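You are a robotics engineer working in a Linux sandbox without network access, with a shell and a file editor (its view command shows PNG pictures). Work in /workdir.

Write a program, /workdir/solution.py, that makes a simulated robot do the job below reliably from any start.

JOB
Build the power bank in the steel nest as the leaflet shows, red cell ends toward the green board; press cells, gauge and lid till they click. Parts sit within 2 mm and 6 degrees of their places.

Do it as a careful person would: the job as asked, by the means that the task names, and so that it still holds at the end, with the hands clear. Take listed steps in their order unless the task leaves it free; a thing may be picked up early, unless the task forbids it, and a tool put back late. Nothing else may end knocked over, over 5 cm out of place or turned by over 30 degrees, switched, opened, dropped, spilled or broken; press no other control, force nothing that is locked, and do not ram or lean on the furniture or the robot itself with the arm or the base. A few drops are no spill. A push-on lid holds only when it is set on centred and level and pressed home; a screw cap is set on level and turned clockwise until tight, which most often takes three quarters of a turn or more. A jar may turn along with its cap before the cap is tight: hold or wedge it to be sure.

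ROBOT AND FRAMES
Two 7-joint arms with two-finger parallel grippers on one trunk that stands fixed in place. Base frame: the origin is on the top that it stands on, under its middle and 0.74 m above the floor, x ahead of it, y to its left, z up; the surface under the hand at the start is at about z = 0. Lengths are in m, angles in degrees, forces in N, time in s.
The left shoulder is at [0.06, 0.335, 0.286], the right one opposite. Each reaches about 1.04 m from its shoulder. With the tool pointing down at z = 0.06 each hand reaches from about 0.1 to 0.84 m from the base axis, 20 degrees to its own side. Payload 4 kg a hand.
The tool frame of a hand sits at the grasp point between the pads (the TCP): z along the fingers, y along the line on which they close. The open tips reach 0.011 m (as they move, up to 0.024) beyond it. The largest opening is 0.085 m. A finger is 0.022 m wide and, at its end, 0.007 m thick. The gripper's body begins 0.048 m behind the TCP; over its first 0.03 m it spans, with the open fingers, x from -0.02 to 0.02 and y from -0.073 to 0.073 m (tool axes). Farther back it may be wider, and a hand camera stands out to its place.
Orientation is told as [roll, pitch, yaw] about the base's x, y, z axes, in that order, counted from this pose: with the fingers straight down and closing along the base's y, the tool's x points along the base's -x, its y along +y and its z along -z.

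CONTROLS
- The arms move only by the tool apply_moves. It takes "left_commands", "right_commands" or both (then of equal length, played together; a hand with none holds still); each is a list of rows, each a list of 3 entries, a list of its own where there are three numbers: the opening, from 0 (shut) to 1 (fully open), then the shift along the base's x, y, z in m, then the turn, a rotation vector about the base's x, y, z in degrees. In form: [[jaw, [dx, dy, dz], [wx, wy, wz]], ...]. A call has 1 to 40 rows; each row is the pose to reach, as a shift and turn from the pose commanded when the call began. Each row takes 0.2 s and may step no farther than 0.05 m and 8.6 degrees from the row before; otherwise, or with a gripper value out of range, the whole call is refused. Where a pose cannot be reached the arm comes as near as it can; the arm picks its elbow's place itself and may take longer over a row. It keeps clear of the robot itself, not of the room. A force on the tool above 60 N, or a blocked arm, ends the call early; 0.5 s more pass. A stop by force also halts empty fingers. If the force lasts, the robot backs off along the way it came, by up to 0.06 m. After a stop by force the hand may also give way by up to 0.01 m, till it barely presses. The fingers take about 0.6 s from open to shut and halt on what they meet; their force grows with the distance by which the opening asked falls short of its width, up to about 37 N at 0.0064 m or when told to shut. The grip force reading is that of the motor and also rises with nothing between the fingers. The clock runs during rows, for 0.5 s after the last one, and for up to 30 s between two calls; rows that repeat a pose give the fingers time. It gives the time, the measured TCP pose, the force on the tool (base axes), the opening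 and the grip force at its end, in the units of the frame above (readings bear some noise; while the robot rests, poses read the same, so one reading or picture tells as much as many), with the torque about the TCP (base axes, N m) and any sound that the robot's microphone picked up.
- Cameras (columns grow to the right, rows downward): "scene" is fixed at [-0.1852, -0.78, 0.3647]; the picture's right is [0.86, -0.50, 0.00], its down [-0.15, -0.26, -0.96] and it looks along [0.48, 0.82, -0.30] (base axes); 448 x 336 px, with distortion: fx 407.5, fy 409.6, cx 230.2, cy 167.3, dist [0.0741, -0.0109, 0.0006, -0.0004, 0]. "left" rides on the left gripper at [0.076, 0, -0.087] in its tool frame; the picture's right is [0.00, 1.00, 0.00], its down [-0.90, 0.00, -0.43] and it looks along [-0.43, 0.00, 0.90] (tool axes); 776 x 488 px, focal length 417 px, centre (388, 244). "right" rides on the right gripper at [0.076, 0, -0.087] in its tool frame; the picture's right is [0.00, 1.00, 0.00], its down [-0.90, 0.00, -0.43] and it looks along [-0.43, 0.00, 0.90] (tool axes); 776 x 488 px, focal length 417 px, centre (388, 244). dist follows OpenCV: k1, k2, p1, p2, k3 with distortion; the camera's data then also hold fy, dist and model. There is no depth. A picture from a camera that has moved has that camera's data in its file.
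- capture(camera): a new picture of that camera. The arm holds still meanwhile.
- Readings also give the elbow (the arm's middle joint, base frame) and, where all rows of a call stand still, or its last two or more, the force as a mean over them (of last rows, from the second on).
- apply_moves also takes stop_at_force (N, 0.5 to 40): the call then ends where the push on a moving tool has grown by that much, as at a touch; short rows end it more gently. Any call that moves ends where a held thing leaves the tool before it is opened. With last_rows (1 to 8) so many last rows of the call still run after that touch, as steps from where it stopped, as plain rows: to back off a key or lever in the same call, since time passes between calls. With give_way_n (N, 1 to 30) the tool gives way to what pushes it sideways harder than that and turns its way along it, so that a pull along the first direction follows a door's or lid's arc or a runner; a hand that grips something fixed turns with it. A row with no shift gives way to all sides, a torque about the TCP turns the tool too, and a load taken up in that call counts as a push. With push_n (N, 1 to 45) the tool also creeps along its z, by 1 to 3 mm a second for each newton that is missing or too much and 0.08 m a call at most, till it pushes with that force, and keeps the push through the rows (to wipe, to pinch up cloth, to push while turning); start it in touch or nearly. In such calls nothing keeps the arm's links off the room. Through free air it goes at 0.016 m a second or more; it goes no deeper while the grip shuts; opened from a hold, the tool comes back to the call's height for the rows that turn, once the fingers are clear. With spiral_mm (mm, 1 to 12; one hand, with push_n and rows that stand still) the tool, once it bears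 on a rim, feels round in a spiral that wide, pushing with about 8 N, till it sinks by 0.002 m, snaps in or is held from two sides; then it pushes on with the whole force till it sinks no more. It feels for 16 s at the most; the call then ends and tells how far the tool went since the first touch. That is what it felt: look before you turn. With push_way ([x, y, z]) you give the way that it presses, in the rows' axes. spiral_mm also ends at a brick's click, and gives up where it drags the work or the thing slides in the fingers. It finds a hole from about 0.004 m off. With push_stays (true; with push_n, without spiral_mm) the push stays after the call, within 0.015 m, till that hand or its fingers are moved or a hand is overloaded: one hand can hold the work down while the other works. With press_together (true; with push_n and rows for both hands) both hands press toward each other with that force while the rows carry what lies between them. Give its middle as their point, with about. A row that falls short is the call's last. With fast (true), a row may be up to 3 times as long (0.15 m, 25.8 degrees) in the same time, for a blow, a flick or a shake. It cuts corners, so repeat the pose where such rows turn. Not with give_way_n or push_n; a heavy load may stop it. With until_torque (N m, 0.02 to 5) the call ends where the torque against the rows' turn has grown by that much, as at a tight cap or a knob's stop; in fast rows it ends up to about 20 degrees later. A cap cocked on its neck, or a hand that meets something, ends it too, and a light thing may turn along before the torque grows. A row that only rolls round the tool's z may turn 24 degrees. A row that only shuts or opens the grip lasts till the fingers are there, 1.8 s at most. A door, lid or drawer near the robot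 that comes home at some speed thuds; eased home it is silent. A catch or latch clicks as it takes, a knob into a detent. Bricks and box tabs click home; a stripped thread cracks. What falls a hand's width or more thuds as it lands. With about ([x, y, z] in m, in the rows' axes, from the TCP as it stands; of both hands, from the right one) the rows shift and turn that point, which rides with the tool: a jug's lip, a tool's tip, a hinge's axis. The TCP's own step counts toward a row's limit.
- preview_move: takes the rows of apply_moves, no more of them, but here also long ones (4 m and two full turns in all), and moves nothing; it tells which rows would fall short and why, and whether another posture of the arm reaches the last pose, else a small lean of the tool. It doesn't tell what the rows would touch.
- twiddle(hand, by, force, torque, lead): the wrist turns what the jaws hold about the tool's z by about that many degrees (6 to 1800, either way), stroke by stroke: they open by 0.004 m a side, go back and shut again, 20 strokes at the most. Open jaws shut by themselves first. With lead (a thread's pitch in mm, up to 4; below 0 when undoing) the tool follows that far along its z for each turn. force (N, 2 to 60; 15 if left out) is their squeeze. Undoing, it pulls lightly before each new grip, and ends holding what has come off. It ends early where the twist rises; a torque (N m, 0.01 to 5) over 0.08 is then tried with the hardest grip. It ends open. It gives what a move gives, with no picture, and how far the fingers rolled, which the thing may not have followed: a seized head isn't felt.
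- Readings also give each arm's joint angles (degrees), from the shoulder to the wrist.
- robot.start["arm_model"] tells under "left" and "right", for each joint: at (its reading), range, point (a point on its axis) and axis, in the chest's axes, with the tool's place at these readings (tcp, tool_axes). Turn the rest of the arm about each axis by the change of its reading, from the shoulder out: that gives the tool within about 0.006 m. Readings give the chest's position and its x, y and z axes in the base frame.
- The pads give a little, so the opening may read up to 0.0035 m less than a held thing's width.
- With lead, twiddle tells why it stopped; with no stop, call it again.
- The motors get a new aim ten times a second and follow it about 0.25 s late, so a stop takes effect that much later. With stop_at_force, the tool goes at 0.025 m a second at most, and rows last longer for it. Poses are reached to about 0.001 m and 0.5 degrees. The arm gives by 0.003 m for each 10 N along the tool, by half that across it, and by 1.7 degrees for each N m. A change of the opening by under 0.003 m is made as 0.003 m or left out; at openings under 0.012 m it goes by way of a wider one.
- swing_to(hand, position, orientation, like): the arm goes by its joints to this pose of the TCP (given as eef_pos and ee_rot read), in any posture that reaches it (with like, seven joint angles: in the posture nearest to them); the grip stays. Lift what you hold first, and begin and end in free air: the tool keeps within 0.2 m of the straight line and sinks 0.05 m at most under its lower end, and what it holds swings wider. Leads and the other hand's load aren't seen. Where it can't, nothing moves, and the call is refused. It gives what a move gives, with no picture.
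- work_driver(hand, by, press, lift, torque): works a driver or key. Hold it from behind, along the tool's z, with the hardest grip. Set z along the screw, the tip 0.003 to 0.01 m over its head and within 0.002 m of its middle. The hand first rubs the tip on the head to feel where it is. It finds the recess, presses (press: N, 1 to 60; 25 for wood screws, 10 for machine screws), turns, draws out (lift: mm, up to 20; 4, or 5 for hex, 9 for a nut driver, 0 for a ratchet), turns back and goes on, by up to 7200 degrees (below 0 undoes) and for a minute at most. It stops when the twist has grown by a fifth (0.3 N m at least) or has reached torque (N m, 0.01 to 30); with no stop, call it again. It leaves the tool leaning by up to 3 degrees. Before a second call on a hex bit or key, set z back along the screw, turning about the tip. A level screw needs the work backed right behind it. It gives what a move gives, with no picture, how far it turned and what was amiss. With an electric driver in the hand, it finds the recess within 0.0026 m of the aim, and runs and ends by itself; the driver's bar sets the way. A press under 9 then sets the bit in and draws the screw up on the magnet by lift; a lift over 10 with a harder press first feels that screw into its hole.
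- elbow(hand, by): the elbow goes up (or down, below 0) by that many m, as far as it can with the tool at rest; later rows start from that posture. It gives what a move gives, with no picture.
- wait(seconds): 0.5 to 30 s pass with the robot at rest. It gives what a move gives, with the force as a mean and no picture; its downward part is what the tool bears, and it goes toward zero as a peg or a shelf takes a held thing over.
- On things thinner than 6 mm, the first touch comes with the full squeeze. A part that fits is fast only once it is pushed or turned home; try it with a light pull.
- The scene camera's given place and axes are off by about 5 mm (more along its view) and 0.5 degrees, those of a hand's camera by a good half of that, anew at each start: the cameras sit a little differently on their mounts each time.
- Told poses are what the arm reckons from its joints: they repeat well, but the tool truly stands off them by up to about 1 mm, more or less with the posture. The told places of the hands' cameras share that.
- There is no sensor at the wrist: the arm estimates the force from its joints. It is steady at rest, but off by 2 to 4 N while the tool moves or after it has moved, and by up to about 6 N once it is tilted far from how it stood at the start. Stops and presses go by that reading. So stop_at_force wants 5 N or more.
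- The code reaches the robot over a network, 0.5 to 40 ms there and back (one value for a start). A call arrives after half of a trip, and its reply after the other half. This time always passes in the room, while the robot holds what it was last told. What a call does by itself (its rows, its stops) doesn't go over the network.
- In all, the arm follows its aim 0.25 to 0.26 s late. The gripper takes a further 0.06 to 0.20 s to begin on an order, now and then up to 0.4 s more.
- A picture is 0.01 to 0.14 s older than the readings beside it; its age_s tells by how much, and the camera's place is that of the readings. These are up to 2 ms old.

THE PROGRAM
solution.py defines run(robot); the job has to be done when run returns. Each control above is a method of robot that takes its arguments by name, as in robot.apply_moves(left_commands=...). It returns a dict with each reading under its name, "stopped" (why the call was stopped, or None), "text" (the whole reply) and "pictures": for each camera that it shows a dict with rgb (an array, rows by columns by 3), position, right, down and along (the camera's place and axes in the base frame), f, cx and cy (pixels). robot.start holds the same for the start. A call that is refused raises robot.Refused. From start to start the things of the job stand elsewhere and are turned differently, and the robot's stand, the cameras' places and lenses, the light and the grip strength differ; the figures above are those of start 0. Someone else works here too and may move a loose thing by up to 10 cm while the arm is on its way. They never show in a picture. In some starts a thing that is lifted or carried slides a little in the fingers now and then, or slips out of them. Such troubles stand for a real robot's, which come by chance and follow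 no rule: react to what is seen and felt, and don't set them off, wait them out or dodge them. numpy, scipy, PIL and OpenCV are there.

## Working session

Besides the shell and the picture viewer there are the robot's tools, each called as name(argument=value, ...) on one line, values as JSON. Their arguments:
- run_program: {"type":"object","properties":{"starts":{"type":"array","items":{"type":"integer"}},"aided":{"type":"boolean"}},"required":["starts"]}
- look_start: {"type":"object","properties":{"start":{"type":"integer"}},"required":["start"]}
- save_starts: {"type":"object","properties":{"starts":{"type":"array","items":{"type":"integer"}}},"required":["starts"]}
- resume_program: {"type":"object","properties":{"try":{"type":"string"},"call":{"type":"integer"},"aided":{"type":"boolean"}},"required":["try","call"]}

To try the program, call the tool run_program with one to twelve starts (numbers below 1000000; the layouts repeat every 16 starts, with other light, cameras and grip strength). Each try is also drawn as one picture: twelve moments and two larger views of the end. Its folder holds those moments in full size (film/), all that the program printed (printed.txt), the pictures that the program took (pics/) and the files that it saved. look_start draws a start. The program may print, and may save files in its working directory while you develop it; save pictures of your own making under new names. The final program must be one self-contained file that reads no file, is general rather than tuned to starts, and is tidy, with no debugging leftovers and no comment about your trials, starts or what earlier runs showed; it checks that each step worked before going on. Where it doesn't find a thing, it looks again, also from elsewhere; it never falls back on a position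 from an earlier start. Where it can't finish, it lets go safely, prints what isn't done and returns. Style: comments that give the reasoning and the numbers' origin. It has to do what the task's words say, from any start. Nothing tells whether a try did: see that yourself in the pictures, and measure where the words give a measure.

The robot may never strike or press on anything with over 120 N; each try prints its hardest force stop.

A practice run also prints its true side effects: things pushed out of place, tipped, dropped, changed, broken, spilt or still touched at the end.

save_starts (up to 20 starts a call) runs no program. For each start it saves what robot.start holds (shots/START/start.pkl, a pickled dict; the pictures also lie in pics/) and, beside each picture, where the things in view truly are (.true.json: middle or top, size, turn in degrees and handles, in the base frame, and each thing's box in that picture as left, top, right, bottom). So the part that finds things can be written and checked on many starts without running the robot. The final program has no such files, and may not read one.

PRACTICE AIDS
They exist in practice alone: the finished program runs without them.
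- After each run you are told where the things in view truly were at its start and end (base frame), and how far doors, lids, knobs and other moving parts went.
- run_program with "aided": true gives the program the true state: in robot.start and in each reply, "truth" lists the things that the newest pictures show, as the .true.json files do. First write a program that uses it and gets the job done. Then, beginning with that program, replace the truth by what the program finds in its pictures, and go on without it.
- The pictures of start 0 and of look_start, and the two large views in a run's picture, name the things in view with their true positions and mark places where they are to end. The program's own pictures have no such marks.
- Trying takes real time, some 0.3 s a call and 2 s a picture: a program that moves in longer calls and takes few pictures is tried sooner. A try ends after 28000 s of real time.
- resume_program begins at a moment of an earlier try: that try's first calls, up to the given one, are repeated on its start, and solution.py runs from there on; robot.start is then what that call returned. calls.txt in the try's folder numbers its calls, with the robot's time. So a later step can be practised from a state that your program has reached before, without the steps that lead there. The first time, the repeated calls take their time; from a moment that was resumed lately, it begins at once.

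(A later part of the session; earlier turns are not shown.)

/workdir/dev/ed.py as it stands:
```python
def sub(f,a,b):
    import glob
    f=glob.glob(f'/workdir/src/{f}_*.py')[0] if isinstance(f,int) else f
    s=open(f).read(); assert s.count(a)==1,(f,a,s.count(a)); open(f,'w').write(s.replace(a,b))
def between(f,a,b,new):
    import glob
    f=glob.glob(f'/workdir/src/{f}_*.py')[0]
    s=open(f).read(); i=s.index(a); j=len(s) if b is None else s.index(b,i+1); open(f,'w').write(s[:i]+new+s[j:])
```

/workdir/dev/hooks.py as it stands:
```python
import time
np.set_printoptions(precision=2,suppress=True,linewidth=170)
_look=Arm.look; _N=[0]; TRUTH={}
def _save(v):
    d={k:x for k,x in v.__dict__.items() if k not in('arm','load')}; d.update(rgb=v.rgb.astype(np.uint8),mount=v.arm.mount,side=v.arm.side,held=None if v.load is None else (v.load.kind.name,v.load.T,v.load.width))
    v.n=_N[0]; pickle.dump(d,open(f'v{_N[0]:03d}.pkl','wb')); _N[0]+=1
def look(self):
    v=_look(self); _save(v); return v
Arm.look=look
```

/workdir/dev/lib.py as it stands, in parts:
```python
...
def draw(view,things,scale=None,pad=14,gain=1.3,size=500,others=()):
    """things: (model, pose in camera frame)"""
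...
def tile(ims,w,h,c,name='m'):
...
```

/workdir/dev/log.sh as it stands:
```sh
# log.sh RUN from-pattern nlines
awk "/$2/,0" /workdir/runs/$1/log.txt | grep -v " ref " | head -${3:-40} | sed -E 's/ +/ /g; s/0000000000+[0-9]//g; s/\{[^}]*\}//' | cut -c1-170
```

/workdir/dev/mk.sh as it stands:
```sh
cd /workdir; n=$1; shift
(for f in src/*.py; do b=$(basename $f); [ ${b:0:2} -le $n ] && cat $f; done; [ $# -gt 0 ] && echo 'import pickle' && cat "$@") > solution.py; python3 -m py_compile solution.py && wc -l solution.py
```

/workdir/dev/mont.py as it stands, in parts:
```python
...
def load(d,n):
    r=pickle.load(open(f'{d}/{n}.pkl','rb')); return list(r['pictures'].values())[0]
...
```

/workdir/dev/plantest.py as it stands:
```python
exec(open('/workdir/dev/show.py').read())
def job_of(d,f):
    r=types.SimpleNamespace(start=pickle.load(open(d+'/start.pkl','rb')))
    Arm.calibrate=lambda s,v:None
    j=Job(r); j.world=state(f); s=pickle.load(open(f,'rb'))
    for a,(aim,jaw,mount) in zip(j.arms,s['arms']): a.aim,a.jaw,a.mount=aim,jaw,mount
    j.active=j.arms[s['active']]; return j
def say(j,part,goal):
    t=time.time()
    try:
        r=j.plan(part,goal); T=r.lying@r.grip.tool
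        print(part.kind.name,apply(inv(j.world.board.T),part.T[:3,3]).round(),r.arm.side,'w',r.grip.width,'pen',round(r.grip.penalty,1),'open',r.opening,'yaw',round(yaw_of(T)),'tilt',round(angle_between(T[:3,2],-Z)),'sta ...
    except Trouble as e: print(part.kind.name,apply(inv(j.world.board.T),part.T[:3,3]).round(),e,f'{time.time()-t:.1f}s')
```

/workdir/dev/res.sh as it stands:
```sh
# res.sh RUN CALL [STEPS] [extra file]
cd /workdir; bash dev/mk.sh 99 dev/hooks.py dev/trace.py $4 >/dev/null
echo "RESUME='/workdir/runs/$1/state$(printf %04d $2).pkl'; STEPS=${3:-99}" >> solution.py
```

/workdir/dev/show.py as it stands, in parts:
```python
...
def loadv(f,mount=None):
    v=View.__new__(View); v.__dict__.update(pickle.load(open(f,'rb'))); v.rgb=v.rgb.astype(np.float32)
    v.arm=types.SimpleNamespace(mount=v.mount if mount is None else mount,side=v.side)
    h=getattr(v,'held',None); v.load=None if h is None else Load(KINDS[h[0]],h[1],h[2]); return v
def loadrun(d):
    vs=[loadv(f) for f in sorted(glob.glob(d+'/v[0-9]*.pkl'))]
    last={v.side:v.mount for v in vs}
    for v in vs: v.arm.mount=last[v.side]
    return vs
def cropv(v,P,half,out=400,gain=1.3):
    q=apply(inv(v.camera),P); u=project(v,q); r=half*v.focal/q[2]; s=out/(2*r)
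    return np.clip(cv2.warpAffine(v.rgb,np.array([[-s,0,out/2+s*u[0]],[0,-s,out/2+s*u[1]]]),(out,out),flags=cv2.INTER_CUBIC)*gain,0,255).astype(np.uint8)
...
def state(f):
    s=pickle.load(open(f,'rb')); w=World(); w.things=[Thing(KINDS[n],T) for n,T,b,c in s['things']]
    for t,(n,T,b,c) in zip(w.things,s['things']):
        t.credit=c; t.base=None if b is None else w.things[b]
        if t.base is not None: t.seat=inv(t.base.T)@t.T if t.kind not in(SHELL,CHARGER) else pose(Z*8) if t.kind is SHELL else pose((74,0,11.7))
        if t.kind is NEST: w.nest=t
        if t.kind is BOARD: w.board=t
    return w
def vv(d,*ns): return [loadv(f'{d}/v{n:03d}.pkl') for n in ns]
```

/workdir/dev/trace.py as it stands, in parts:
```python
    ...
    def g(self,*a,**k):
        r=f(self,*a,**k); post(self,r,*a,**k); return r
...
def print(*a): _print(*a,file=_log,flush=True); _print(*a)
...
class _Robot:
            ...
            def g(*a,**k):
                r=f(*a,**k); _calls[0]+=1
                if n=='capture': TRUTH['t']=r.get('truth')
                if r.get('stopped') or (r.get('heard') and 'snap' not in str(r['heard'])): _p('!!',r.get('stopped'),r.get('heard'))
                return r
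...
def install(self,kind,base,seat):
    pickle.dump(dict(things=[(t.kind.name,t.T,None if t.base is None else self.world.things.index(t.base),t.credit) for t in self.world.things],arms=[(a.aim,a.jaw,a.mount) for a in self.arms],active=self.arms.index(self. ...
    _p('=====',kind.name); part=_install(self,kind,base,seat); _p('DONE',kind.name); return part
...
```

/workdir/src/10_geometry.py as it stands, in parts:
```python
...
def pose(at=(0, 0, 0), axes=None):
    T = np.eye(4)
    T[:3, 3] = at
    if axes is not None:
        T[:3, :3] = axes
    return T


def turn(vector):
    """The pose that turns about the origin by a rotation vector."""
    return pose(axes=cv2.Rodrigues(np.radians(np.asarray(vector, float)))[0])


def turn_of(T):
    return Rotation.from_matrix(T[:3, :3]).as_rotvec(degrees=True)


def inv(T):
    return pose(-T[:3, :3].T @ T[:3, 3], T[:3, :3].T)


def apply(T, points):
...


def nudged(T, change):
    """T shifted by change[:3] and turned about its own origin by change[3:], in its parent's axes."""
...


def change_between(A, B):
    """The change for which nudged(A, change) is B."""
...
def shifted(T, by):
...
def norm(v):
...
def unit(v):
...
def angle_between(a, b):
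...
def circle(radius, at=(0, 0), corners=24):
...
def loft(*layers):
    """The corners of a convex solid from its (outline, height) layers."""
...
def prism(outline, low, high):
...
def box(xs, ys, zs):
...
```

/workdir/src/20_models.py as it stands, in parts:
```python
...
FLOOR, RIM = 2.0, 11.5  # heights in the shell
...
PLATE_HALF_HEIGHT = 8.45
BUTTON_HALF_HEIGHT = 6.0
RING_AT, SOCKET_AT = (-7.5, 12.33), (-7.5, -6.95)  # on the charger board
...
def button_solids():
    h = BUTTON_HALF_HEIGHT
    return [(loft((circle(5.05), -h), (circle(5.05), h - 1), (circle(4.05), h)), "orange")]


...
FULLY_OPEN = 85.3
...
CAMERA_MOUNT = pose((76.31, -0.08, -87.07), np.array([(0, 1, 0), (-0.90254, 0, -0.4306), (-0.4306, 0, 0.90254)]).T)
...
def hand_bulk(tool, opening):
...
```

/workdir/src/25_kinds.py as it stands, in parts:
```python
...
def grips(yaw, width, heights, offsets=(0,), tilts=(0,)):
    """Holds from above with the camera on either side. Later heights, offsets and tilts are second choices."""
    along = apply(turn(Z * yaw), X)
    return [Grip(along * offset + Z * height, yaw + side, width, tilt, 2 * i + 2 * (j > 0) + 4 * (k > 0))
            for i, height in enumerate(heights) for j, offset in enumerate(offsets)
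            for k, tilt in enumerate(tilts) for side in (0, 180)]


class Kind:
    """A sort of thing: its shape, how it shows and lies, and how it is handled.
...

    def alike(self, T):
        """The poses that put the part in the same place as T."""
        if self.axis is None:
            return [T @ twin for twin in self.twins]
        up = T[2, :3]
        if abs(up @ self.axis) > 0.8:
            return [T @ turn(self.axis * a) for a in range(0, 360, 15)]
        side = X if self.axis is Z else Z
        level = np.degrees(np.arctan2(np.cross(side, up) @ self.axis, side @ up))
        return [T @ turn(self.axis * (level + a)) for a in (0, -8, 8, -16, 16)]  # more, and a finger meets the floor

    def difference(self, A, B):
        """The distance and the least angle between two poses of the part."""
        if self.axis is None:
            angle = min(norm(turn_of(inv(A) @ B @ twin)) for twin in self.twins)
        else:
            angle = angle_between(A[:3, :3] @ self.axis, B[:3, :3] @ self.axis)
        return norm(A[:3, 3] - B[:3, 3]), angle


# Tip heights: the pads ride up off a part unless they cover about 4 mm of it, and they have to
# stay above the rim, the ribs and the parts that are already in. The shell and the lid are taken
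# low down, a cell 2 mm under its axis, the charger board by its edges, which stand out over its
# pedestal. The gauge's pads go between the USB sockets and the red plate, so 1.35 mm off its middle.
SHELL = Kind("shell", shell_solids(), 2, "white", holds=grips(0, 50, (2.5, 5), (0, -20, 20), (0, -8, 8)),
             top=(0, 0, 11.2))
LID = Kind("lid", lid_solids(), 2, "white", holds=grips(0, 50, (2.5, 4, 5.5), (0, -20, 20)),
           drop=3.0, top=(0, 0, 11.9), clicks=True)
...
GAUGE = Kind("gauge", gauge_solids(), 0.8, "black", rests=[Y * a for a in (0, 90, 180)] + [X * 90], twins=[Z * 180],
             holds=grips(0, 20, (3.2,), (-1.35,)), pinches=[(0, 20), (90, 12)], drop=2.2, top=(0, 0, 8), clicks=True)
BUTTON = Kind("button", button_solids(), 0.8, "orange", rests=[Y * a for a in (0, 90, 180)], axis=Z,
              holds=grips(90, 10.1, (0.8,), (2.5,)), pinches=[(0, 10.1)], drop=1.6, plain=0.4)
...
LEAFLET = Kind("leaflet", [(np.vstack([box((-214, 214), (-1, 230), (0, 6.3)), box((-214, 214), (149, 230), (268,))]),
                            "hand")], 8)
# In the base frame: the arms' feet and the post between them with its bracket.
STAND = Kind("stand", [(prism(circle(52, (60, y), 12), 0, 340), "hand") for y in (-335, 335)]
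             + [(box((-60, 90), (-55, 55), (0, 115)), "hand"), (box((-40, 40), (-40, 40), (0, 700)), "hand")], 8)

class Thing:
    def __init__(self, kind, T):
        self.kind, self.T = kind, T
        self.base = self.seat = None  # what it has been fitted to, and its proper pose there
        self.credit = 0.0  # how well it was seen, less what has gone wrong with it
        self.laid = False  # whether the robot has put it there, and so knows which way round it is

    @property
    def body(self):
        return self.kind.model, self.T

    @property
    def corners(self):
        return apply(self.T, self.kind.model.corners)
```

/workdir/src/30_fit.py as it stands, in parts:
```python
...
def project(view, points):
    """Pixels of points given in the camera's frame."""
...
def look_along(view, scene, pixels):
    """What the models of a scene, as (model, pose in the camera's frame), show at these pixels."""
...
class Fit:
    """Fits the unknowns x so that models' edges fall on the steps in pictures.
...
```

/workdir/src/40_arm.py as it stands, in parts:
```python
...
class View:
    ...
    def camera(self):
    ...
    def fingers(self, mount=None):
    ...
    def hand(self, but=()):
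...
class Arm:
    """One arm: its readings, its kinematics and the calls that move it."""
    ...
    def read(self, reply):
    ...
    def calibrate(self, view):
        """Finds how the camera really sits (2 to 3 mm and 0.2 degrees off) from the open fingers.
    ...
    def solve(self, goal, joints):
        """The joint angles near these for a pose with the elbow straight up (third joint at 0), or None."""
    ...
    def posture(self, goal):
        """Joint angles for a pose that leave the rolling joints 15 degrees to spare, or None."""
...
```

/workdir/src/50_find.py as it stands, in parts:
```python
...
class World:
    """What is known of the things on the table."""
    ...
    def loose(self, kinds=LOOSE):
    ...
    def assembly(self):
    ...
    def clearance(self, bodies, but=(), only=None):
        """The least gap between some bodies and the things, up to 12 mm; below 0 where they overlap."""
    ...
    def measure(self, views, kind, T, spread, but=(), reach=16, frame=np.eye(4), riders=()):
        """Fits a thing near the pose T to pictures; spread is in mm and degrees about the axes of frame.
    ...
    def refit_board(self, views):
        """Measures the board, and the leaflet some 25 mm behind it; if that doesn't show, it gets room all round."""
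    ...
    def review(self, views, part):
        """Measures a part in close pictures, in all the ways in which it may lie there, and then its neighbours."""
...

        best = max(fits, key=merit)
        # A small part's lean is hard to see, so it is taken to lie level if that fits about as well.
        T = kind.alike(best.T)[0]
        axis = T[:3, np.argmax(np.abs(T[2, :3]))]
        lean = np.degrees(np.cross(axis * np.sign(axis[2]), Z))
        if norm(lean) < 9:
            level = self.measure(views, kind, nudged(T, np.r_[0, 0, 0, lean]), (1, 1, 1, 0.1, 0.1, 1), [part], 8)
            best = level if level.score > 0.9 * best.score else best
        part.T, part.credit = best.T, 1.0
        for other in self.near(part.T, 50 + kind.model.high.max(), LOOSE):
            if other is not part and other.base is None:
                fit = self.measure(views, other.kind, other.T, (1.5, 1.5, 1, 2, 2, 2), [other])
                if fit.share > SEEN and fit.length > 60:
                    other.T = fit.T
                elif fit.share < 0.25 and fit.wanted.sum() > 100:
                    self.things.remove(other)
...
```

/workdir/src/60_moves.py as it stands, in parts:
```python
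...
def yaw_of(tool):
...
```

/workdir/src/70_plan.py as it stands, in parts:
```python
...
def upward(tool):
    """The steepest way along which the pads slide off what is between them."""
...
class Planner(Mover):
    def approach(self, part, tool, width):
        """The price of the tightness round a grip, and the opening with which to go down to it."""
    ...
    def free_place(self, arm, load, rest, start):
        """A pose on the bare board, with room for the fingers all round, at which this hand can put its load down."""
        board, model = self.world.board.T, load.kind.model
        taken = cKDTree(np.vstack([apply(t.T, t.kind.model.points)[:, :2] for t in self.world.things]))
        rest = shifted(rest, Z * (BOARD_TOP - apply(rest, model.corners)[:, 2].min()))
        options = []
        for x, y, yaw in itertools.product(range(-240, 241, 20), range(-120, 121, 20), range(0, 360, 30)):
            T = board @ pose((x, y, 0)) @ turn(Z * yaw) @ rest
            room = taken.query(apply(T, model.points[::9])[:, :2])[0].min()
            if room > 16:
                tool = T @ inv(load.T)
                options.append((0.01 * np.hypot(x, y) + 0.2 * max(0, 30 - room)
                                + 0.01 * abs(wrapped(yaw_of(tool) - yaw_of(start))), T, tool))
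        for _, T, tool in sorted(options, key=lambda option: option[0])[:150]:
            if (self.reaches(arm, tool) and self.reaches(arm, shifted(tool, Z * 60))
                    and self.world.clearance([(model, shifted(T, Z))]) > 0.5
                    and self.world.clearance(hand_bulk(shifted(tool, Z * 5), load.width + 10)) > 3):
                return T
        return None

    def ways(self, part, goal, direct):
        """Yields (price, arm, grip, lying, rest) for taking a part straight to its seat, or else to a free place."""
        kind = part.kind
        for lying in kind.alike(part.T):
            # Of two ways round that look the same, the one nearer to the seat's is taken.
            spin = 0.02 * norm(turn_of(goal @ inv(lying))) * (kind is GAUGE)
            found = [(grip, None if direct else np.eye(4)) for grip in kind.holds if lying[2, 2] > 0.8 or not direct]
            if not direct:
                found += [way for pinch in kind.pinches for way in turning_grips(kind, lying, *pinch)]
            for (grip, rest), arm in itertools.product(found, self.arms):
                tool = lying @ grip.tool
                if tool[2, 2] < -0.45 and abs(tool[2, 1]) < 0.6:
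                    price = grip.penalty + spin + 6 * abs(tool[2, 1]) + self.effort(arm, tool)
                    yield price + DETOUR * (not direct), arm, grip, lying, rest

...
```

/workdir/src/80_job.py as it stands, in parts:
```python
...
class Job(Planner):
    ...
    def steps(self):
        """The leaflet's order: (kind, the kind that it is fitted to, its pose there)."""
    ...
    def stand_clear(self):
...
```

View /workdir/pics/m.png

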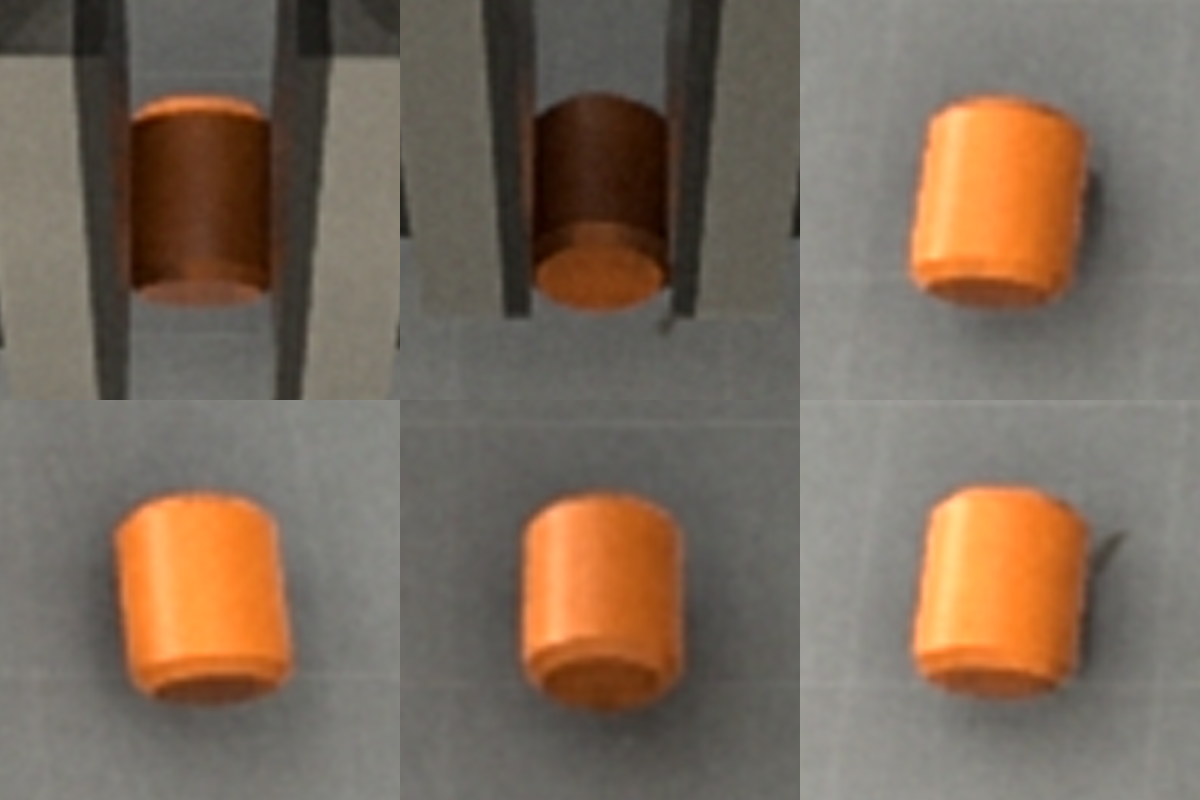

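```bash
cd /workdir && export OMP_NUM_THREADS=1 && cat > /tmp/a.py <<'E'
exec(open('/workdir/dev/plantest.py').read())
d='runs/017_start8'
# button shape from the lying views
from scipy.optimize import minimize
def solids(R,h,a1,r1,a2,r2): return [(loft((circle(R-r2),-h),(circle(R),a2-h),(circle(R),h-a1),(circle(R-r1),h)),'orange')]
w=World()
sets=[(vv(d,89,90),(394,-24,13)),(vv(d,93,94),(393,-64,13)),(vv(d,85,86),(393,-64,13)),(vv(d,97,98),(394,-104,13))]
def sc(p):
    K=Kind('b',solids(*p),0.8); fs=[w.measure(vs,K,pose(c)@turn(Y*90),(1,1,1,.1,.1,2),reach=6) for vs,c in sets]
    return round(sum(f.score for f in fs)),np.mean([f.share for f in fs]).round(2)
for p in [(5.05,6,1,1,.01,.01),(5.05,6,1,1,1,1),(5,6,1,1,1,1),(4.9,6,1,1,1,1),(5,5.85,1,1,1,1),(5,6.15,1,1,1,1),(5,6,1.3,1,1,1),(5,6,1,1,1.3,1),(5,6,.7,.7,1,1),(5,6,1,1,.7,.7),(5,6,1.3,1.3,1,1),(5,6,1,1,1.3,1.3),(5,6,1.5,.9,1.5,.9)]: print(p,sc(p))
d='runs/017_start14'
st=pickle.load(open(d+'/start.pkl','rb'))
vs=[v for v in [loadv(f) for f in sorted(glob.glob(d+'/v[0-9]*.pkl'))] if v.side=='left'][:4]
for v in vs: print(change_between(CAMERA_MOUNT,v.mount))
for n in (1,2,4):
  for z in (-7,0,7):
    M=CAMERA_MOUNT@pose(Z*z)
    f=Fit(lambda x:[(v,*g,[]) for v in vs[:n] for g in v.fingers(nudged(M,x))],[2.5]*3+[.18]*3,reaches=(24,5,3),search=900)
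    print(n,z,change_between(CAMERA_MOUNT,nudged(M,f.x)),round(f.share,2),round(f.score))
E
python3 /tmp/a.py
```

```text
(5.05, 6, 1, 1, 0.01, 0.01) (550, np.float64(0.6))
(5.05, 6, 1, 1, 1, 1) (692, np.float64(0.71))
(5, 6, 1, 1, 1, 1) (728, np.float64(0.74))
(4.9, 6, 1, 1, 1, 1) (761, np.float64(0.77))
(5, 5.85, 1, 1, 1, 1) (815, np.float64(0.81))
(5, 6.15, 1, 1, 1, 1) (616, np.float64(0.66))
(5, 6, 1.3, 1, 1, 1) (739, np.float64(0.75))
(5, 6, 1, 1, 1.3, 1) (732, np.float64(0.74))
(5, 6, 0.7, 0.7, 1, 1) (650, np.float64(0.68))
(5, 6, 1, 1, 0.7, 0.7) (663, np.float64(0.71))
(5, 6, 1.3, 1.3, 1, 1) (779, np.float64(0.79))
(5, 6, 1, 1, 1.3, 1.3) (784, np.float64(0.79))
(5, 6, 1.5, 0.9, 1.5, 0.9) (706, np.float64(0.77))
[-3.75  1.35  7.9  -0.24 -0.03 -0.03]
[-3.69  1.38  1.41 -0.19 -0.08 -0.04]
[-3.72  1.2   7.37 -0.07 -0.05 -0.22]
[-3.64  1.41 -0.66 -0.17 -0.11 -0.04]
1 -7 [-3.72  1.65 -7.59 -0.04 -0.07  0.01] 0.34 142
1 0 [-3.7   1.56  0.17 -0.12 -0.07  0.02] 0.46 286
1 7 [-3.73  1.42  7.91 -0.21 -0.04 -0.  ] 0.87 736
2 -7 [-3.72  1.42 -2.24 -0.12 -0.05 -0.07] 0.43 500
2 0 [-3.75  1.34  7.91 -0.24 -0.03 -0.03] 0.78 1279
2 7 [-3.71  1.32  7.93 -0.24 -0.06 -0.03] 0.91 1543
4 -7 [-3.68  1.41 -2.82 -0.2  -0.09 -0.02] 0.43 956
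4 0 [-3.64  1.43 -0.72 -0.17 -0.11 -0.02] 0.46 1121
4 7 [-3.69  1.31  7.93 -0.24 -0.07 -0.04] 0.9 3058
```

```bash
cd /workdir && export OMP_NUM_THREADS=1 && cat > /tmp/e.py <<'E'
exec(open('/workdir/dev/ed.py').read())
between(40,"    def calibrate(self, view):","    def forward",'''    def calibrate(self, view):
        """Finds how the camera really sits (some mm and 0.2 degrees off) from the open fingers.

        The first five pictures are used together, as each shows the fingers against another ground.
        Along the view it may be 10 mm off, more than one fit can bridge, so several are begun.
        """
        def fitted(start):
            fit = Fit(lambda x: [(v, *finger, []) for v in self.open_views for finger in v.fingers(nudged(start, x))],
                      [2.5] * 3 + [0.18] * 3, reaches=(24, 5, 3), search=900)
            return fit.score, nudged(start, fit.x)

        if view.opening > FULLY_OPEN - 0.5 and len(self.open_views) < 5:
            self.open_views.append(view)
            self.mount = max((fitted(CAMERA_MOUNT @ pose(Z * z)) for z in range(-12, 13, 4)), key=lambda f: f[0])[1]

''')
E
python3 /tmp/e.py; cat > /tmp/a.py <<'E'
exec(open('/workdir/dev/plantest.py').read())
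d='runs/017_start8'
def solids(R,h,a1,r1,a2,r2): return [(loft((circle(R-r2),-h),(circle(R),a2-h),(circle(R),h-a1),(circle(R-r1),h)),'orange')]
w=World()
sets=[(vv(d,89,90),(394,-24,13)),(vv(d,93,94),(393,-64,13)),(vv(d,85,86),(393,-64,13)),(vv(d,97,98),(394,-104,13))]
def sc(p):
    K=Kind('b',solids(*p),0.8); fs=[w.measure(vs,K,pose(c)@turn(Y*90),(1,1,1,.1,.1,2),reach=6) for vs,c in sets]
    return np.mean([f.share for f in fs])
p=np.array([4.95,5.9,1.2,1.2,1.2,1.2]); best=sc(p)
for step in (0.2,0.1,0.1,0.05):
    for k in range(6):
        for s in (1,-1):
            q=p.copy(); q[k]+=s*step*(1 if k>1 else .5); v=sc(q)
            if v>best: p,best=q,v; break
    print(p,best)
E
python3 /tmp/a.py
```

```text
[4.95 5.9  1.2  1.4  1.   1.4 ] 0.8759803048619714
[4.95 5.9  1.1  1.5  1.   1.4 ] 0.8814740490936451
[4.95 5.9  1.1  1.5  1.   1.4 ] 0.8814740490936451
[4.95 5.9  1.1  1.55 1.   1.35] 0.8825539906312632
```

save_starts(starts=[100,101,102,103,104,105,106,107,108,109,110,111,112,113,114,115])

```text
shots/100: start.pkl, pics/000_scene.true.json, pics/000_right.true.json, pics/000_left.true.json
shots/101: start.pkl, pics/000_scene.true.json, pics/000_right.true.json, pics/000_left.true.json
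shots/102: start.pkl, pics/000_scene.true.json, pics/000_right.true.json, pics/000_left.true.json
shots/103: start.pkl, pics/000_scene.true.json, pics/000_right.true.json, pics/000_left.true.json
shots/104: start.pkl, pics/000_scene.true.json, pics/000_right.true.json, pics/000_left.true.json
shots/105: start.pkl, pics/000_scene.true.json, pics/000_right.true.json, pics/000_left.true.json
shots/106: start.pkl, pics/000_scene.true.json, pics/000_right.true.json, pics/000_left.true.json
shots/107: start.pkl, pics/000_scene.true.json, pics/000_right.true.json, pics/000_left.true.json
shots/108: start.pkl, pics/000_scene.true.json, pics/000_right.true.json, pics/000_left.true.json
shots/109: start.pkl, pics/000_scene.true.json, pics/000_right.true.json, pics/000_left.true.json
shots/110: start.pkl, pics/000_scene.true.json, pics/000_right.true.json, pics/000_left.true.json
shots/111: start.pkl, pics/000_scene.true.json, pics/000_right.true.json, pics/000_left.true.json
shots/112: start.pkl, pics/000_scene.true.json, pics/000_right.true.json, pics/000_left.true.json
shots/113: start.pkl, pics/000_scene.true.json, pics/000_right.true.json, pics/000_left.true.json
shots/114: start.pkl, pics/000_scene.true.json, pics/000_right.true.json, pics/000_left.true.json
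shots/115: start.pkl, pics/000_scene.true.json, pics/000_right.true.json, pics/000_left.true.json
```

```bash
cd /workdir && export OMP_NUM_THREADS=1 && cat > /tmp/e.py <<'E'
exec(open('/workdir/dev/ed.py').read())
sub(20,'''    return [(loft((circle(5.05), -h), (circle(5.05), h - 1), (circle(4.05), h)), "orange")]''',
'''    return [(loft((circle(3.55), -h), (circle(5), 1.1 - h), (circle(5), h - 1.1), (circle(3.55), h)), "orange")]''')
sub(20,"BUTTON_HALF_HEIGHT = 6.0","BUTTON_HALF_HEIGHT = 5.95")
between(25,"    def alike(self, T):","\n\n# Tip heights",'''    def alike(self, T):
        """The poses that put the part in the same place as T."""
        poses = []
        for P in (T @ twin for twin in self.twins):
            up, side = P[2, :3], X if self.axis is Z else Z
            if self.axis is None:
                poses.append(P)
            elif abs(up @ self.axis) > 0.8:
                poses += [P @ turn(self.axis * a) for a in range(0, 360, 15)]
            else:  # rolled by more than 16 degrees, a grip would put one finger on the floor
                level = np.degrees(np.arctan2(np.cross(side, up) @ self.axis, side @ up))
                poses += [P @ turn(self.axis * (level + a)) for a in (0, -8, 8, -16, 16)]
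        return poses

    def difference(self, A, B):
        """The distance and the least angle between two poses of the part."""
        turns = [inv(A) @ B @ twin for twin in self.twins]
        angles = [norm(turn_of(T)) if self.axis is None else angle_between(self.axis, T[:3, :3] @ self.axis)
                  for T in turns]
        return norm(A[:3, 3] - B[:3, 3]), min(angles)
''')
between(25,'BUTTON = Kind(','LOOSE =','''BUTTON = Kind("button", button_solids(), 0.8, "orange", rests=[Y * 0, Y * 90], twins=[Y * 180], axis=Z,
              holds=grips(90, 10, (0.8,), (2.5,)), pinches=[(0, 10)], drop=1.6, plain=0.45)
''')
E
python3 /tmp/e.py; cat > /tmp/a.py <<'E'
exec(open('/workdir/dev/show.py').read())
out=[]
_F=Fit; L=[]
class Fit(_F):
    def __init__(s,*a,**k): _F.__init__(s,*a,**k); L.append(s)
for S in list(range(16))+list(range(100,116)):
    r=types.SimpleNamespace(start=pickle.load(open(f'shots/{S}/start.pkl','rb')))
    for side in ('left','right'):
        L.clear(); a=Arm(r,side); f=max(L,key=lambda f:f.score)
        out.append((f.share,*(inv(CAMERA_MOUNT)@a.mount)[:3,3],sum(g.score>0.9*f.score for g in L),S))
out=np.array(out); print(out[np.argsort(out[:,0])[:8]]); print(out.std(0),np.abs(out).max(0),np.bincount(out[:,4].astype(int)))
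E
time python3 /tmp/a.py
```

```text
[[  0.88   0.21  -1.18  -0.62   5.     9.  ]
 [  0.88  -0.91  -0.74   2.7    5.   115.  ]
 [  0.89  -3.84  -0.97  -0.99   4.    11.  ]
 [  0.9   -3.74  -2.72   1.15   4.    13.  ]
 [  0.9    0.83  -0.92  -5.36   5.     7.  ]
 [  0.9   -1.63  -0.61   6.63   4.   109.  ]
 [  0.9    0.18  -3.3   -7.73   4.     6.  ]
 [  0.9   -0.04   2.9   -4.94   4.   101.  ]]
[ 0.02  1.67  1.5   3.37  0.52 50.21] [  0.97   3.98   3.68   8.76   5.   115.  ] [ 0  0  0  1 38 25]
real	0m22.035s
user	0m21.128s
sys	0m0.507s
```

```bash
cd /workdir && export OMP_NUM_THREADS=1 && cat >> dev/plantest.py <<'E'
def why(j,part,goal,direct=True,n=12):
    for price,arm,grip,lying,rest in sorted(j.ways(part,goal,direct),key=lambda o:o[0])[:n]:
        T=lying@grip.tool; G=shifted(T,upward(T)*38); hb=hand_bulk(T,grip.width)
        hit=sorted((round(j.world.clearance(hb,[part],only=[t.kind]),1),t.kind.name) for t in j.world.things if t is not part)[:2]
        print(round(price,1),arm.side,'yaw',round(yaw_of(T)),'tilt',round(angle_between(T[:3,2],-Z)),'ik',arm.posture(T) is not None,arm.posture(goal@grip.tool) is not None,'room',round(j.world.clearance(hand_bulk(G,FULLY_OPEN),only=(LEAFLET,STAND)),1),'app',np.round(j.approach(part,T,grip.width),1),[(float(a),b) for a,b in hit])
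E
cat > /tmp/a.py <<'E'
exec(open('/workdir/dev/plantest.py').read())
d='runs/017_start1'; j=job_of(d,d+'/state0660.pkl'); F={t.kind:t for t in j.world.assembly()}
p=j.world.loose([LID])[0]; vs=vv(d,87,88); j.world.review(vs,p); print(p.T)
why(j,p,F[SHELL].T@pose(Z*RIM),n=16)
ims=[]
for v in vs+loadrun(d)[1:7]:
    q=apply(inv(v.camera),np.array([90,0,50.])); u=project(v,q)
    if q[2]>0 and 0<u[0]<776 and 0<u[1]<488:
        im=np.clip(v.rgb*1.2,0,255).astype(np.uint8).copy()
        for u in project(v,apply(inv(v.camera),STAND.model.points)): cv2.circle(im,tuple(np.rint(np.clip(u,-9999,9999)).astype(int)),1,(255,0,255),-1)
        ims.append(im)
print(len(ims)); tile(ims[:4],620,390,2)
E
python3 /tmp/a.py
```

```text
[[ -0.32   0.94  -0.12 154.97]
 [ -0.95  -0.33  -0.    39.49]
 [ -0.04   0.11   0.99   5.68]
 [  0.     0.     0.     1.  ]]
1.5 left yaw 71 tilt 7 ik True True room -11.1 app [inf 64.] [(-13.8, 'stand'), (3.5, 'job board')]
2.0 left yaw -109 tilt 7 ik False True room -11.1 app [inf 64.] [(-13.8, 'stand'), (3.5, 'job board')]
3.4 right yaw 71 tilt 7 ik True True room -11.1 app [inf 64.] [(-13.8, 'stand'), (3.5, 'job board')]
3.5 left yaw 71 tilt 7 ik True True room 3.1 app [inf 64.] [(-5.1, 'stand'), (4.3, 'job board')]
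3.5 left yaw 71 tilt 7 ik True True room -24.5 app [inf 64.] [(-27.4, 'stand'), (2.5, 'job board')]
3.5 left yaw 71 tilt 7 ik True True room -11.1 app [inf 64.] [(-14.7, 'stand'), (5.0, 'job board')]
4.0 left yaw -109 tilt 7 ik False True room 3.1 app [inf 64.] [(-5.1, 'stand'), (4.3, 'job board')]
4.0 left yaw -109 tilt 7 ik False True room -24.5 app [inf 64.] [(-27.4, 'stand'), (2.5, 'job board')]
4.0 left yaw -109 tilt 7 ik False True room -11.1 app [inf 64.] [(-14.7, 'stand'), (5.0, 'job board')]
4.2 right yaw -109 tilt 7 ik True True room -11.1 app [inf 64.] [(-13.8, 'stand'), (3.5, 'job board')]
5.4 right yaw 71 tilt 7 ik True True room 3.1 app [inf 64.] [(-5.1, 'stand'), (4.3, 'job board')]
5.4 right yaw 71 tilt 7 ik True True room -24.5 app [inf 64.] [(-27.4, 'stand'), (2.5, 'job board')]
5.4 right yaw 71 tilt 7 ik True True room -11.1 app [inf 64.] [(-14.7, 'stand'), (5.0, 'job board')]
5.5 left yaw 71 tilt 7 ik True True room 3.1 app [inf 64.] [(-5.1, 'stand'), (5.8, 'job board')]
5.5 left yaw 71 tilt 7 ik True True room -24.6 app [inf 64.] [(-27.6, 'stand'), (4.0, 'job board')]
5.5 left yaw 71 tilt 7 ik True True room -11.1 app [inf 64.] [(-13.2, 'stand'), (6.5, 'job board')]
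2
```

View /workdir/pics/m.png

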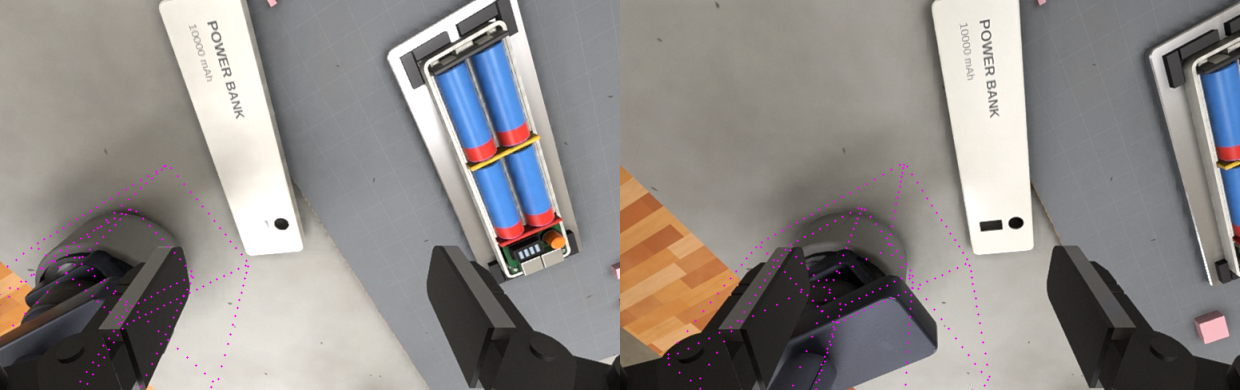

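```bash
cd /workdir && export OMP_NUM_THREADS=1 && cat > /tmp/a.py <<'E'
exec(open('/workdir/dev/plantest.py').read())
C=[]
P=np.array([40,0,80.])
for r in ('017_start1','017_start8','017_start14','014_start2','012_start6'):
    for k,v in enumerate(loadrun('runs/'+r)):
        q=apply(inv(v.camera),P); u=project(v,q)
        if q[2]>0 and 60<u[0]<716 and 40<u[1]<450:
            us=project(v,apply(inv(v.camera),box((20,70),(-25,25),(90,))))
            if not np.isfinite(look_along(v,v.hand(),us)[0]).any(): C.append((r,k,v))
print(len(C),[(r,k,v.camera[:3,3].round().tolist()) for r,k,v in C[:30]])
sel=[]
for c in sorted(C,key=lambda c:norm(c[2].camera[:3,3]-P)):
    if all(angle_between(c[2].camera[:3,3]-P,s[2].camera[:3,3]-P)>12 for s in sel): sel.append(c)
ims=[]
for r,k,v in sel[:6]:
    im=cropv(v,P,110,420,1.5); q=apply(inv(v.camera),P); u0=project(v,q); s=420/(2*110*v.focal/q[2])
    for x,y in itertools.product((0,40,80),(-30,0,30)):
        u=210-(project(v,apply(inv(v.camera),(x,y,100)))-u0)*s; cv2.circle(im,tuple(np.rint(u).astype(int)),2,(255,0,255),-1)
    for p in prism(circle(45),0,0)[:24]:
        u=210-(project(v,apply(inv(v.camera),p))-u0)*s; cv2.circle(im,tuple(np.rint(u).astype(int)),1,(0,255,0),-1)
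    ims.append(im); print(r,k,v.camera[:3,3].round())
tile(ims,420,420,3)
E
python3 /tmp/a.py | cut -c1-300
```

```text
18 [('017_start1', 88, [152.0, 123.0, 243.0]), ('017_start1', 89, [152.0, 123.0, 241.0]), ('017_start1', 92, [151.0, 123.0, 243.0]), ('017_start1', 93, [151.0, 123.0, 243.0]), ('017_start1', 96, [152.0, 123.0, 242.0]), ('017_start1', 97, [152.0, 123.0, 242.0]), ('017_start1', 100, [152.0, 123.0, 242
017_start1 89 [152. 123. 241.]
012_start6 7 [ 276. -124.  296.]
```

View /workdir/pics/m.png

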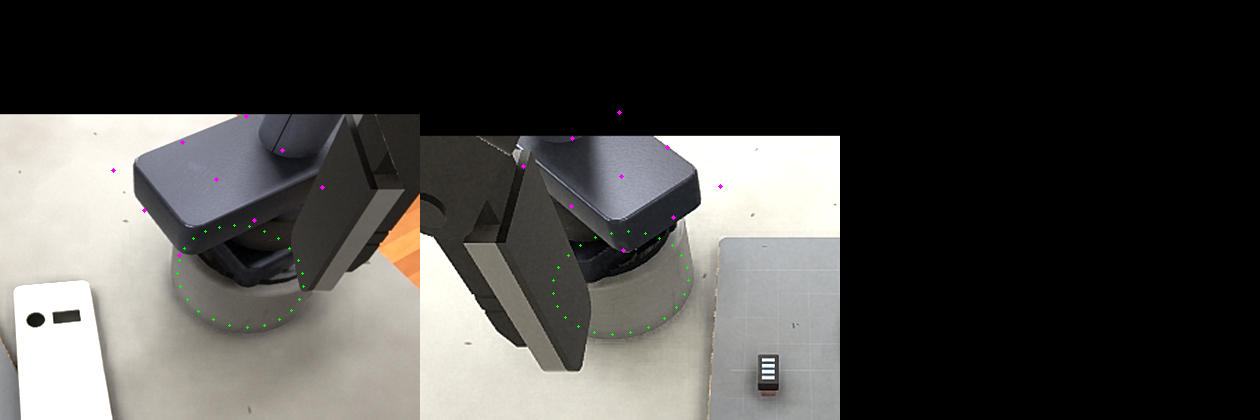

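```bash
cd /workdir && export OMP_NUM_THREADS=1 && cat > /tmp/a.py <<'E'
exec(open('/workdir/dev/plantest.py').read())
P=np.array([40,0,80.]); V=[loadrun('runs/017_start1')[89],loadrun('runs/012_start6')[7]]
def ray(v,px):
    q=apply(inv(v.camera),P); u0=project(v,q); s=420/(2*110*v.focal/q[2]); u=u0-(np.array(px)-210)/s
    return v.camera[:3,3],unit(v.camera[:3,:3]@np.r_[(u-v.centre)/v.focal,1])
for a,b in (((135,160),(198,222)),((187,228),(277,170)),((187,255),(281,200))):
    A=np.zeros((3,3)); c=np.zeros(3)
    for o,d in (ray(V[0],a),ray(V[1],b)): M=np.eye(3)-np.outer(d,d); A+=M; c+=M@o
    print(np.linalg.solve(A,c))
E
python3 /tmp/a.py
```

```text
[ 71.11 -23.83 106.43]
[ 72.2   23.75 107.24]
[70.77 24.54 89.39]
```

```bash
cd /workdir && export OMP_NUM_THREADS=1 && cat > /tmp/e.py <<'E'
exec(open('/workdir/dev/ed.py').read())
between(25,'STAND = Kind(','\n\nclass Thing','''STAND = Kind("stand", [(solid, "hand") for solid in (
    prism(circle(52, (60, -335), 12), 0, 340), prism(circle(52, (60, 335), 12), 0, 340), prism(circle(52, corners=12), 0, 88),
    box((-60, 75), (-27, 27), (86, 110)), box((-60, 25), (-25, 25), (110, 700)))], 8)
''')
sub(25,"2 * i + 2 * (j > 0) + 4 * (k > 0))","2 * i + (j + 1) // 2 * 2 + 4 * (k > 0))")
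sub(25,"holds=grips(0, 50, (2.5, 5), (0, -20, 20), (0, -8, 8))","holds=grips(0, 50, (2.5, 5), (0, -20, 20, -45, 45), (0, -8, 8))")
sub(25,"holds=grips(0, 50, (2.5, 4, 5.5), (0, -20, 20))","holds=grips(0, 50, (2.5, 4, 5.5), (0, -20, 20, -45, 45))")
E
python3 /tmp/e.py; sed -n '/def gauge_solids/,/^def /p' src/20_models.py; cat > /tmp/a.py <<'E'
exec(open('/workdir/dev/plantest.py').read())
d='runs/017_start1'; j=job_of(d,d+'/state0660.pkl'); F={t.kind:t for t in j.world.assembly()}
p=j.world.loose([LID])[0]; vs=vv(d,87,88); j.world.review(vs,p); say(j,p,F[SHELL].T@pose(Z*RIM))
d='runs/017_start8'; w=state(d+'/state0517.pkl'); vs=vv(d,71,72); p=w.loose([GAUGE])[0]; print(len(w.loose([GAUGE])))
w.review(vs,p); T=pose((288,-299,16.2))@turn(Z*90)
f=w.measure(vs,GAUGE,T,(1,1,1,.1,.1,1),[p],8); g=w.measure(vs,GAUGE,p.T,(1,1,1,.1,.1,1),[p],8); print(f.score,f.share,f.T[:3,3],g.score,g.share,g.T[:3,3],turn_of(g.T@inv(f.T)))
ims=[draw(v,[(GAUGE.model,inv(v.camera)@h.T)],size=400,gain=1.6) for h in (f,g) for v in vs]
tile(ims,320,400,4)
E
python3 /tmp/a.py
```

```text
def gauge_solids():
    return [(prism(rounded(6, 10, 0.8, pieces=1), 0, 8), "black")] + [
        (paint(rounded(3.32, 1.13, 0, (0, y)), 8), "bar") for y in (-6, -2, 2, 6)]


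def button_solids():
lid [-103. -158.    6.] left w 50 pen 0 open 64 yaw 71 tilt 7 stage None tight 0.0 0.0s
1
350.6712087495045 0.5797857722317474 [ 287.58 -298.93   16.17] 405.39475305365085 0.6376858848610276 [ 287.81 -298.69   16.23] [ 4.62 -1.86 -0.74]
```

View /workdir/pics/m.png

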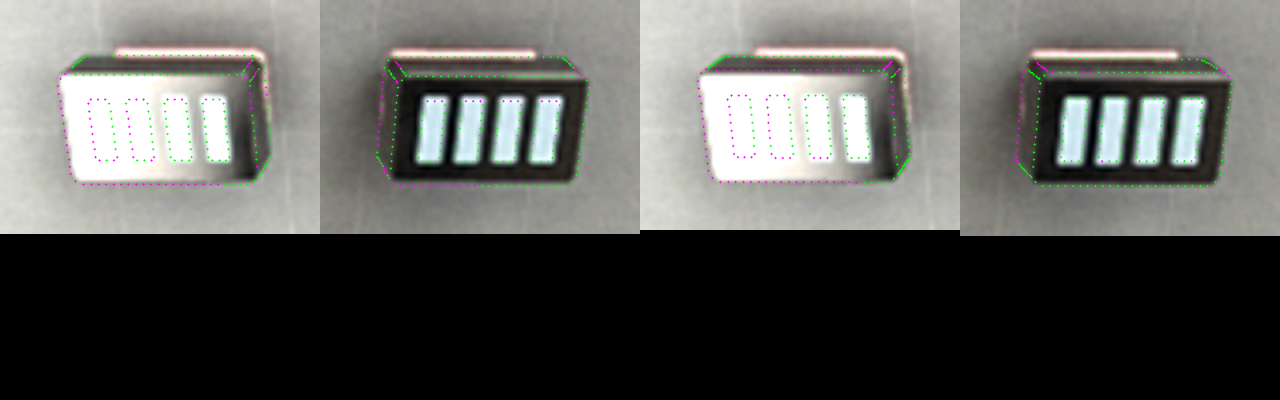

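```bash
cd /workdir && export OMP_NUM_THREADS=1 && grep -B5 -A4 "^button: " runs/017_start8/log.txt | grep -v "fits \| ref " | sed -E 's/ +/ /g; s/\{[^}]*\}//' | cut -c1-150 | head -40; cat > /tmp/a.py <<'E'
exec(open('/workdir/dev/plantest.py').read())
d='runs/017_start8'; w=World()
for n in (84,88,92,96,100):
    v=vv(d,n)[0]; L=v.load
    # load pose as it was before the look
    print(n,L.T[:3,3],[ (round(f.share,2),f.x) for f in [w.measure([v],BUTTON,v.tool@L.T,s,[L],r,v.tool) for s,r in (((0.4, 0.1, 0.3, 0.4, 0.6, 0.3), 8), ((2.5, 0.15, 4, 0.8, 5, 0.5), 30))]])
E
python3 /tmp/a.py
```

```text
[973 v122 159s] seen button at [ 393.8 -104.3 13.4] in nest [39.37 89.27 6.92] [-68.1 -68.4 -70.1] left true-est [ 0.2 0.3 -0.4] yaw 90.0 tilt 90
[973 v122 161s] plan left w 10.1 pen 14.9 open 24.1 yaw -180 tilt 0 stage [392.82 -63.91 13.44]
[976 v123 161s] last look 0.63 [-0.22 -0.11 -0.02 -0. 0.06 0.04]
[983 v123 161s] lower ()  short 0.28 F [-2.4 1.2 0.9] open 23.599999999999998 
[985 v123 161s] !! stopped in row 3 (left hand): the held thing left the tool; the commanded pose is now the measured one None
button: stopped in row 3 (left hand): the held thing left the tool; the commanded pose is now the measured one
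--
[995 v126 165s] seen button at [ 394.2 -104.4 13.3] in nest [39.55 89.74 6.76] [ 70.6 -70.4 69.1] left true-est [-0.2 0.4 -0.3] yaw 90.0 tilt 90
[995 v126 166s] plan left w 10.1 pen 4.4 open 24.1 yaw -180 tilt 45 stage [392.82 -63.91 14.23]
[999 v127 166s] last look 0.58 [ 0.5 -0.06 -0.02 -0. -0.06 -0.02]
[1008 v127 166s] lower ()  short 0.94 F [-0.6 0.2 3.3] open 24.5 
[1009 v127 166s] !! stopped in row 3 (left hand): the held thing left the tool; the commanded pose is now the measured one None
button: stopped in row 3 (left hand): the held thing left the tool; the commanded pose is now the measured one
[1019 v129 169s] seen button at [ 399. -106.2 13.4] in nest [41.52 94.47 6.49] [-26.8 91.5 37.8] left true-est [ 1. 0.2 -0.4] yaw 42.0 tilt 90
[1019 v129 173s] plan right w 10.1 pen 5.9 open 24.1 yaw -49 tilt 47 stage [392.83 -43.91 14.03]
[1025 v130 174s] last look 0.59 [ 0.23 -0.02 -0.03 0.08 0.07 0.1 ]
[1034 v130 174s] lower ()  short 1.05 F [-1.9 -2.1 0.8] open 24.5 
button: the fingers didn't close on the button
[1044 v132 175s] seen button at [ 398.2 -105.9 12.6] in nest [41.25 93.64 5.73] [ -99.5 -41.1 -100.7] right true-est [-0.2 -0.1 0.4] yaw 45.0 tilt 90
[1044 v132 186s] plan right w 10.1 pen 14.9 open 24.1 yaw -45 tilt 0 stage [392.83 -43.91 12.63]
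--
[1117 v140 199s] seen button at [ 393.6 -103.9 13.5] in nest [38.99 88.77 5.78] [-90.1 -52.4 -91.1] right true-est [ 0.4 -0.1 -0.5] yaw 60.0 tilt 90
[1117 v140 209s] plan right w 10.1 pen 14.9 open 24.1 yaw -30 tilt 0 stage [392.83 -43.91 13.48]
[1120 v141 209s] last look 0.59 [ 0.83 -0.52 -0.01 0.04 0.06 0.08]
[1128 v141 209s] lower ()  short 0.33 F [ 0. -0.8 -0.3] open 24.5 
[1129 v141 209s] !! stopped in row 4 (right hand): the held thing left the tool; the commanded pose is now the measured one None
button: stopped in row 4 (right hand): the held thing left the tool; the commanded pose is now the measured one
Not done: the button couldn't be fitted.
84 [-7.74  0.   23.12] [(np.float64(0.63), array([ 0.21,  0.01,  0.01, -0.  ,  0.06,  0.  ])), (np.float64(0.58), array([ 1.43,  0.12, -1.58, -0.03,  0.18,  0.02]))]
88 [ 3.37  0.   23.06] [(np.float64(0.55), array([ 0.23,  0.  ,  0.11,  0.  , -0.09, -0.  ])), (np.float64(0.58), array([-0.59, -0.  ,  1.36, -0.  ,  9.74, -0.01]))]
92 [ 0.66  0.   23.24] [(np.float64(0.62), array([ 0.15,  0.01,  0.1 ,  0.  ,  0.13, -0.  ])), (np.float64(0.63), array([-0.49, -0.  ,  1.16, -0.  ,  2.18, -0.01]))]
96 [ 3.69  0.   23.01] [(np.float64(0.53), array([ 0.29,  0.  ,  0.14,  0.  , -0.06, -0.  ])), (np.float64(0.61), array([-0.57,  0.  ,  1.49,  0.  ,  9.57,  0.01]))]
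100 [ 0.57  0.   23.02] [(np.float64(0.64), array([ 0.17, -0.02,  0.07, -0.  ,  0.15, -0.  ])), (np.float64(0.66), array([-0.14, -0.02,  0.64,  0.  ,  2.38, -0.  ]))]
```

```bash
cd /workdir && export OMP_NUM_THREADS=1 && cat > /tmp/e.py <<'E'
exec(open('/workdir/dev/ed.py').read())
sub(50,"best = level if level.score > 0.9 * best.score else best","best = level if level.score > 0.75 * best.score else best")
sub(70,'''        for lying in kind.alike(part.T):
''','''        poses = kind.alike(part.T)
        for lying in (T for T in poses if T[2, 2] > max(P[2, 2] for P in poses) - 0.9):
''')
sub(70,'''                options.append((0.01 * np.hypot(x, y) + 0.2 * max(0, 30 - room)
''','''                # To stand a part up later, the hand leans toward its top: that must be away from the leaflet.
                options.append((0.01 * np.hypot(x, y) + 0.2 * max(0, 30 - room) + 3 * T[:3, 2] @ board[:3, 1]
''')
E
python3 /tmp/e.py; cat > dev/x_btn.py <<'E'
def EXPERIMENT(job):
    job.world.refit_board([loadv_(f'/workdir/runs/017_start8/v{n:03d}.pkl',job) for n in range(1,7)]) if False else None
    F={t.kind:t for t in job.world.assembly()}
    for kind,base,seat in list(job.steps())[-2:]:
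        job.last_seen=None; job.install(kind,F[base],seat)
    job.stand_clear()
E
bash dev/res.sh 017_start8 597 99
```

```text
(no output)
```

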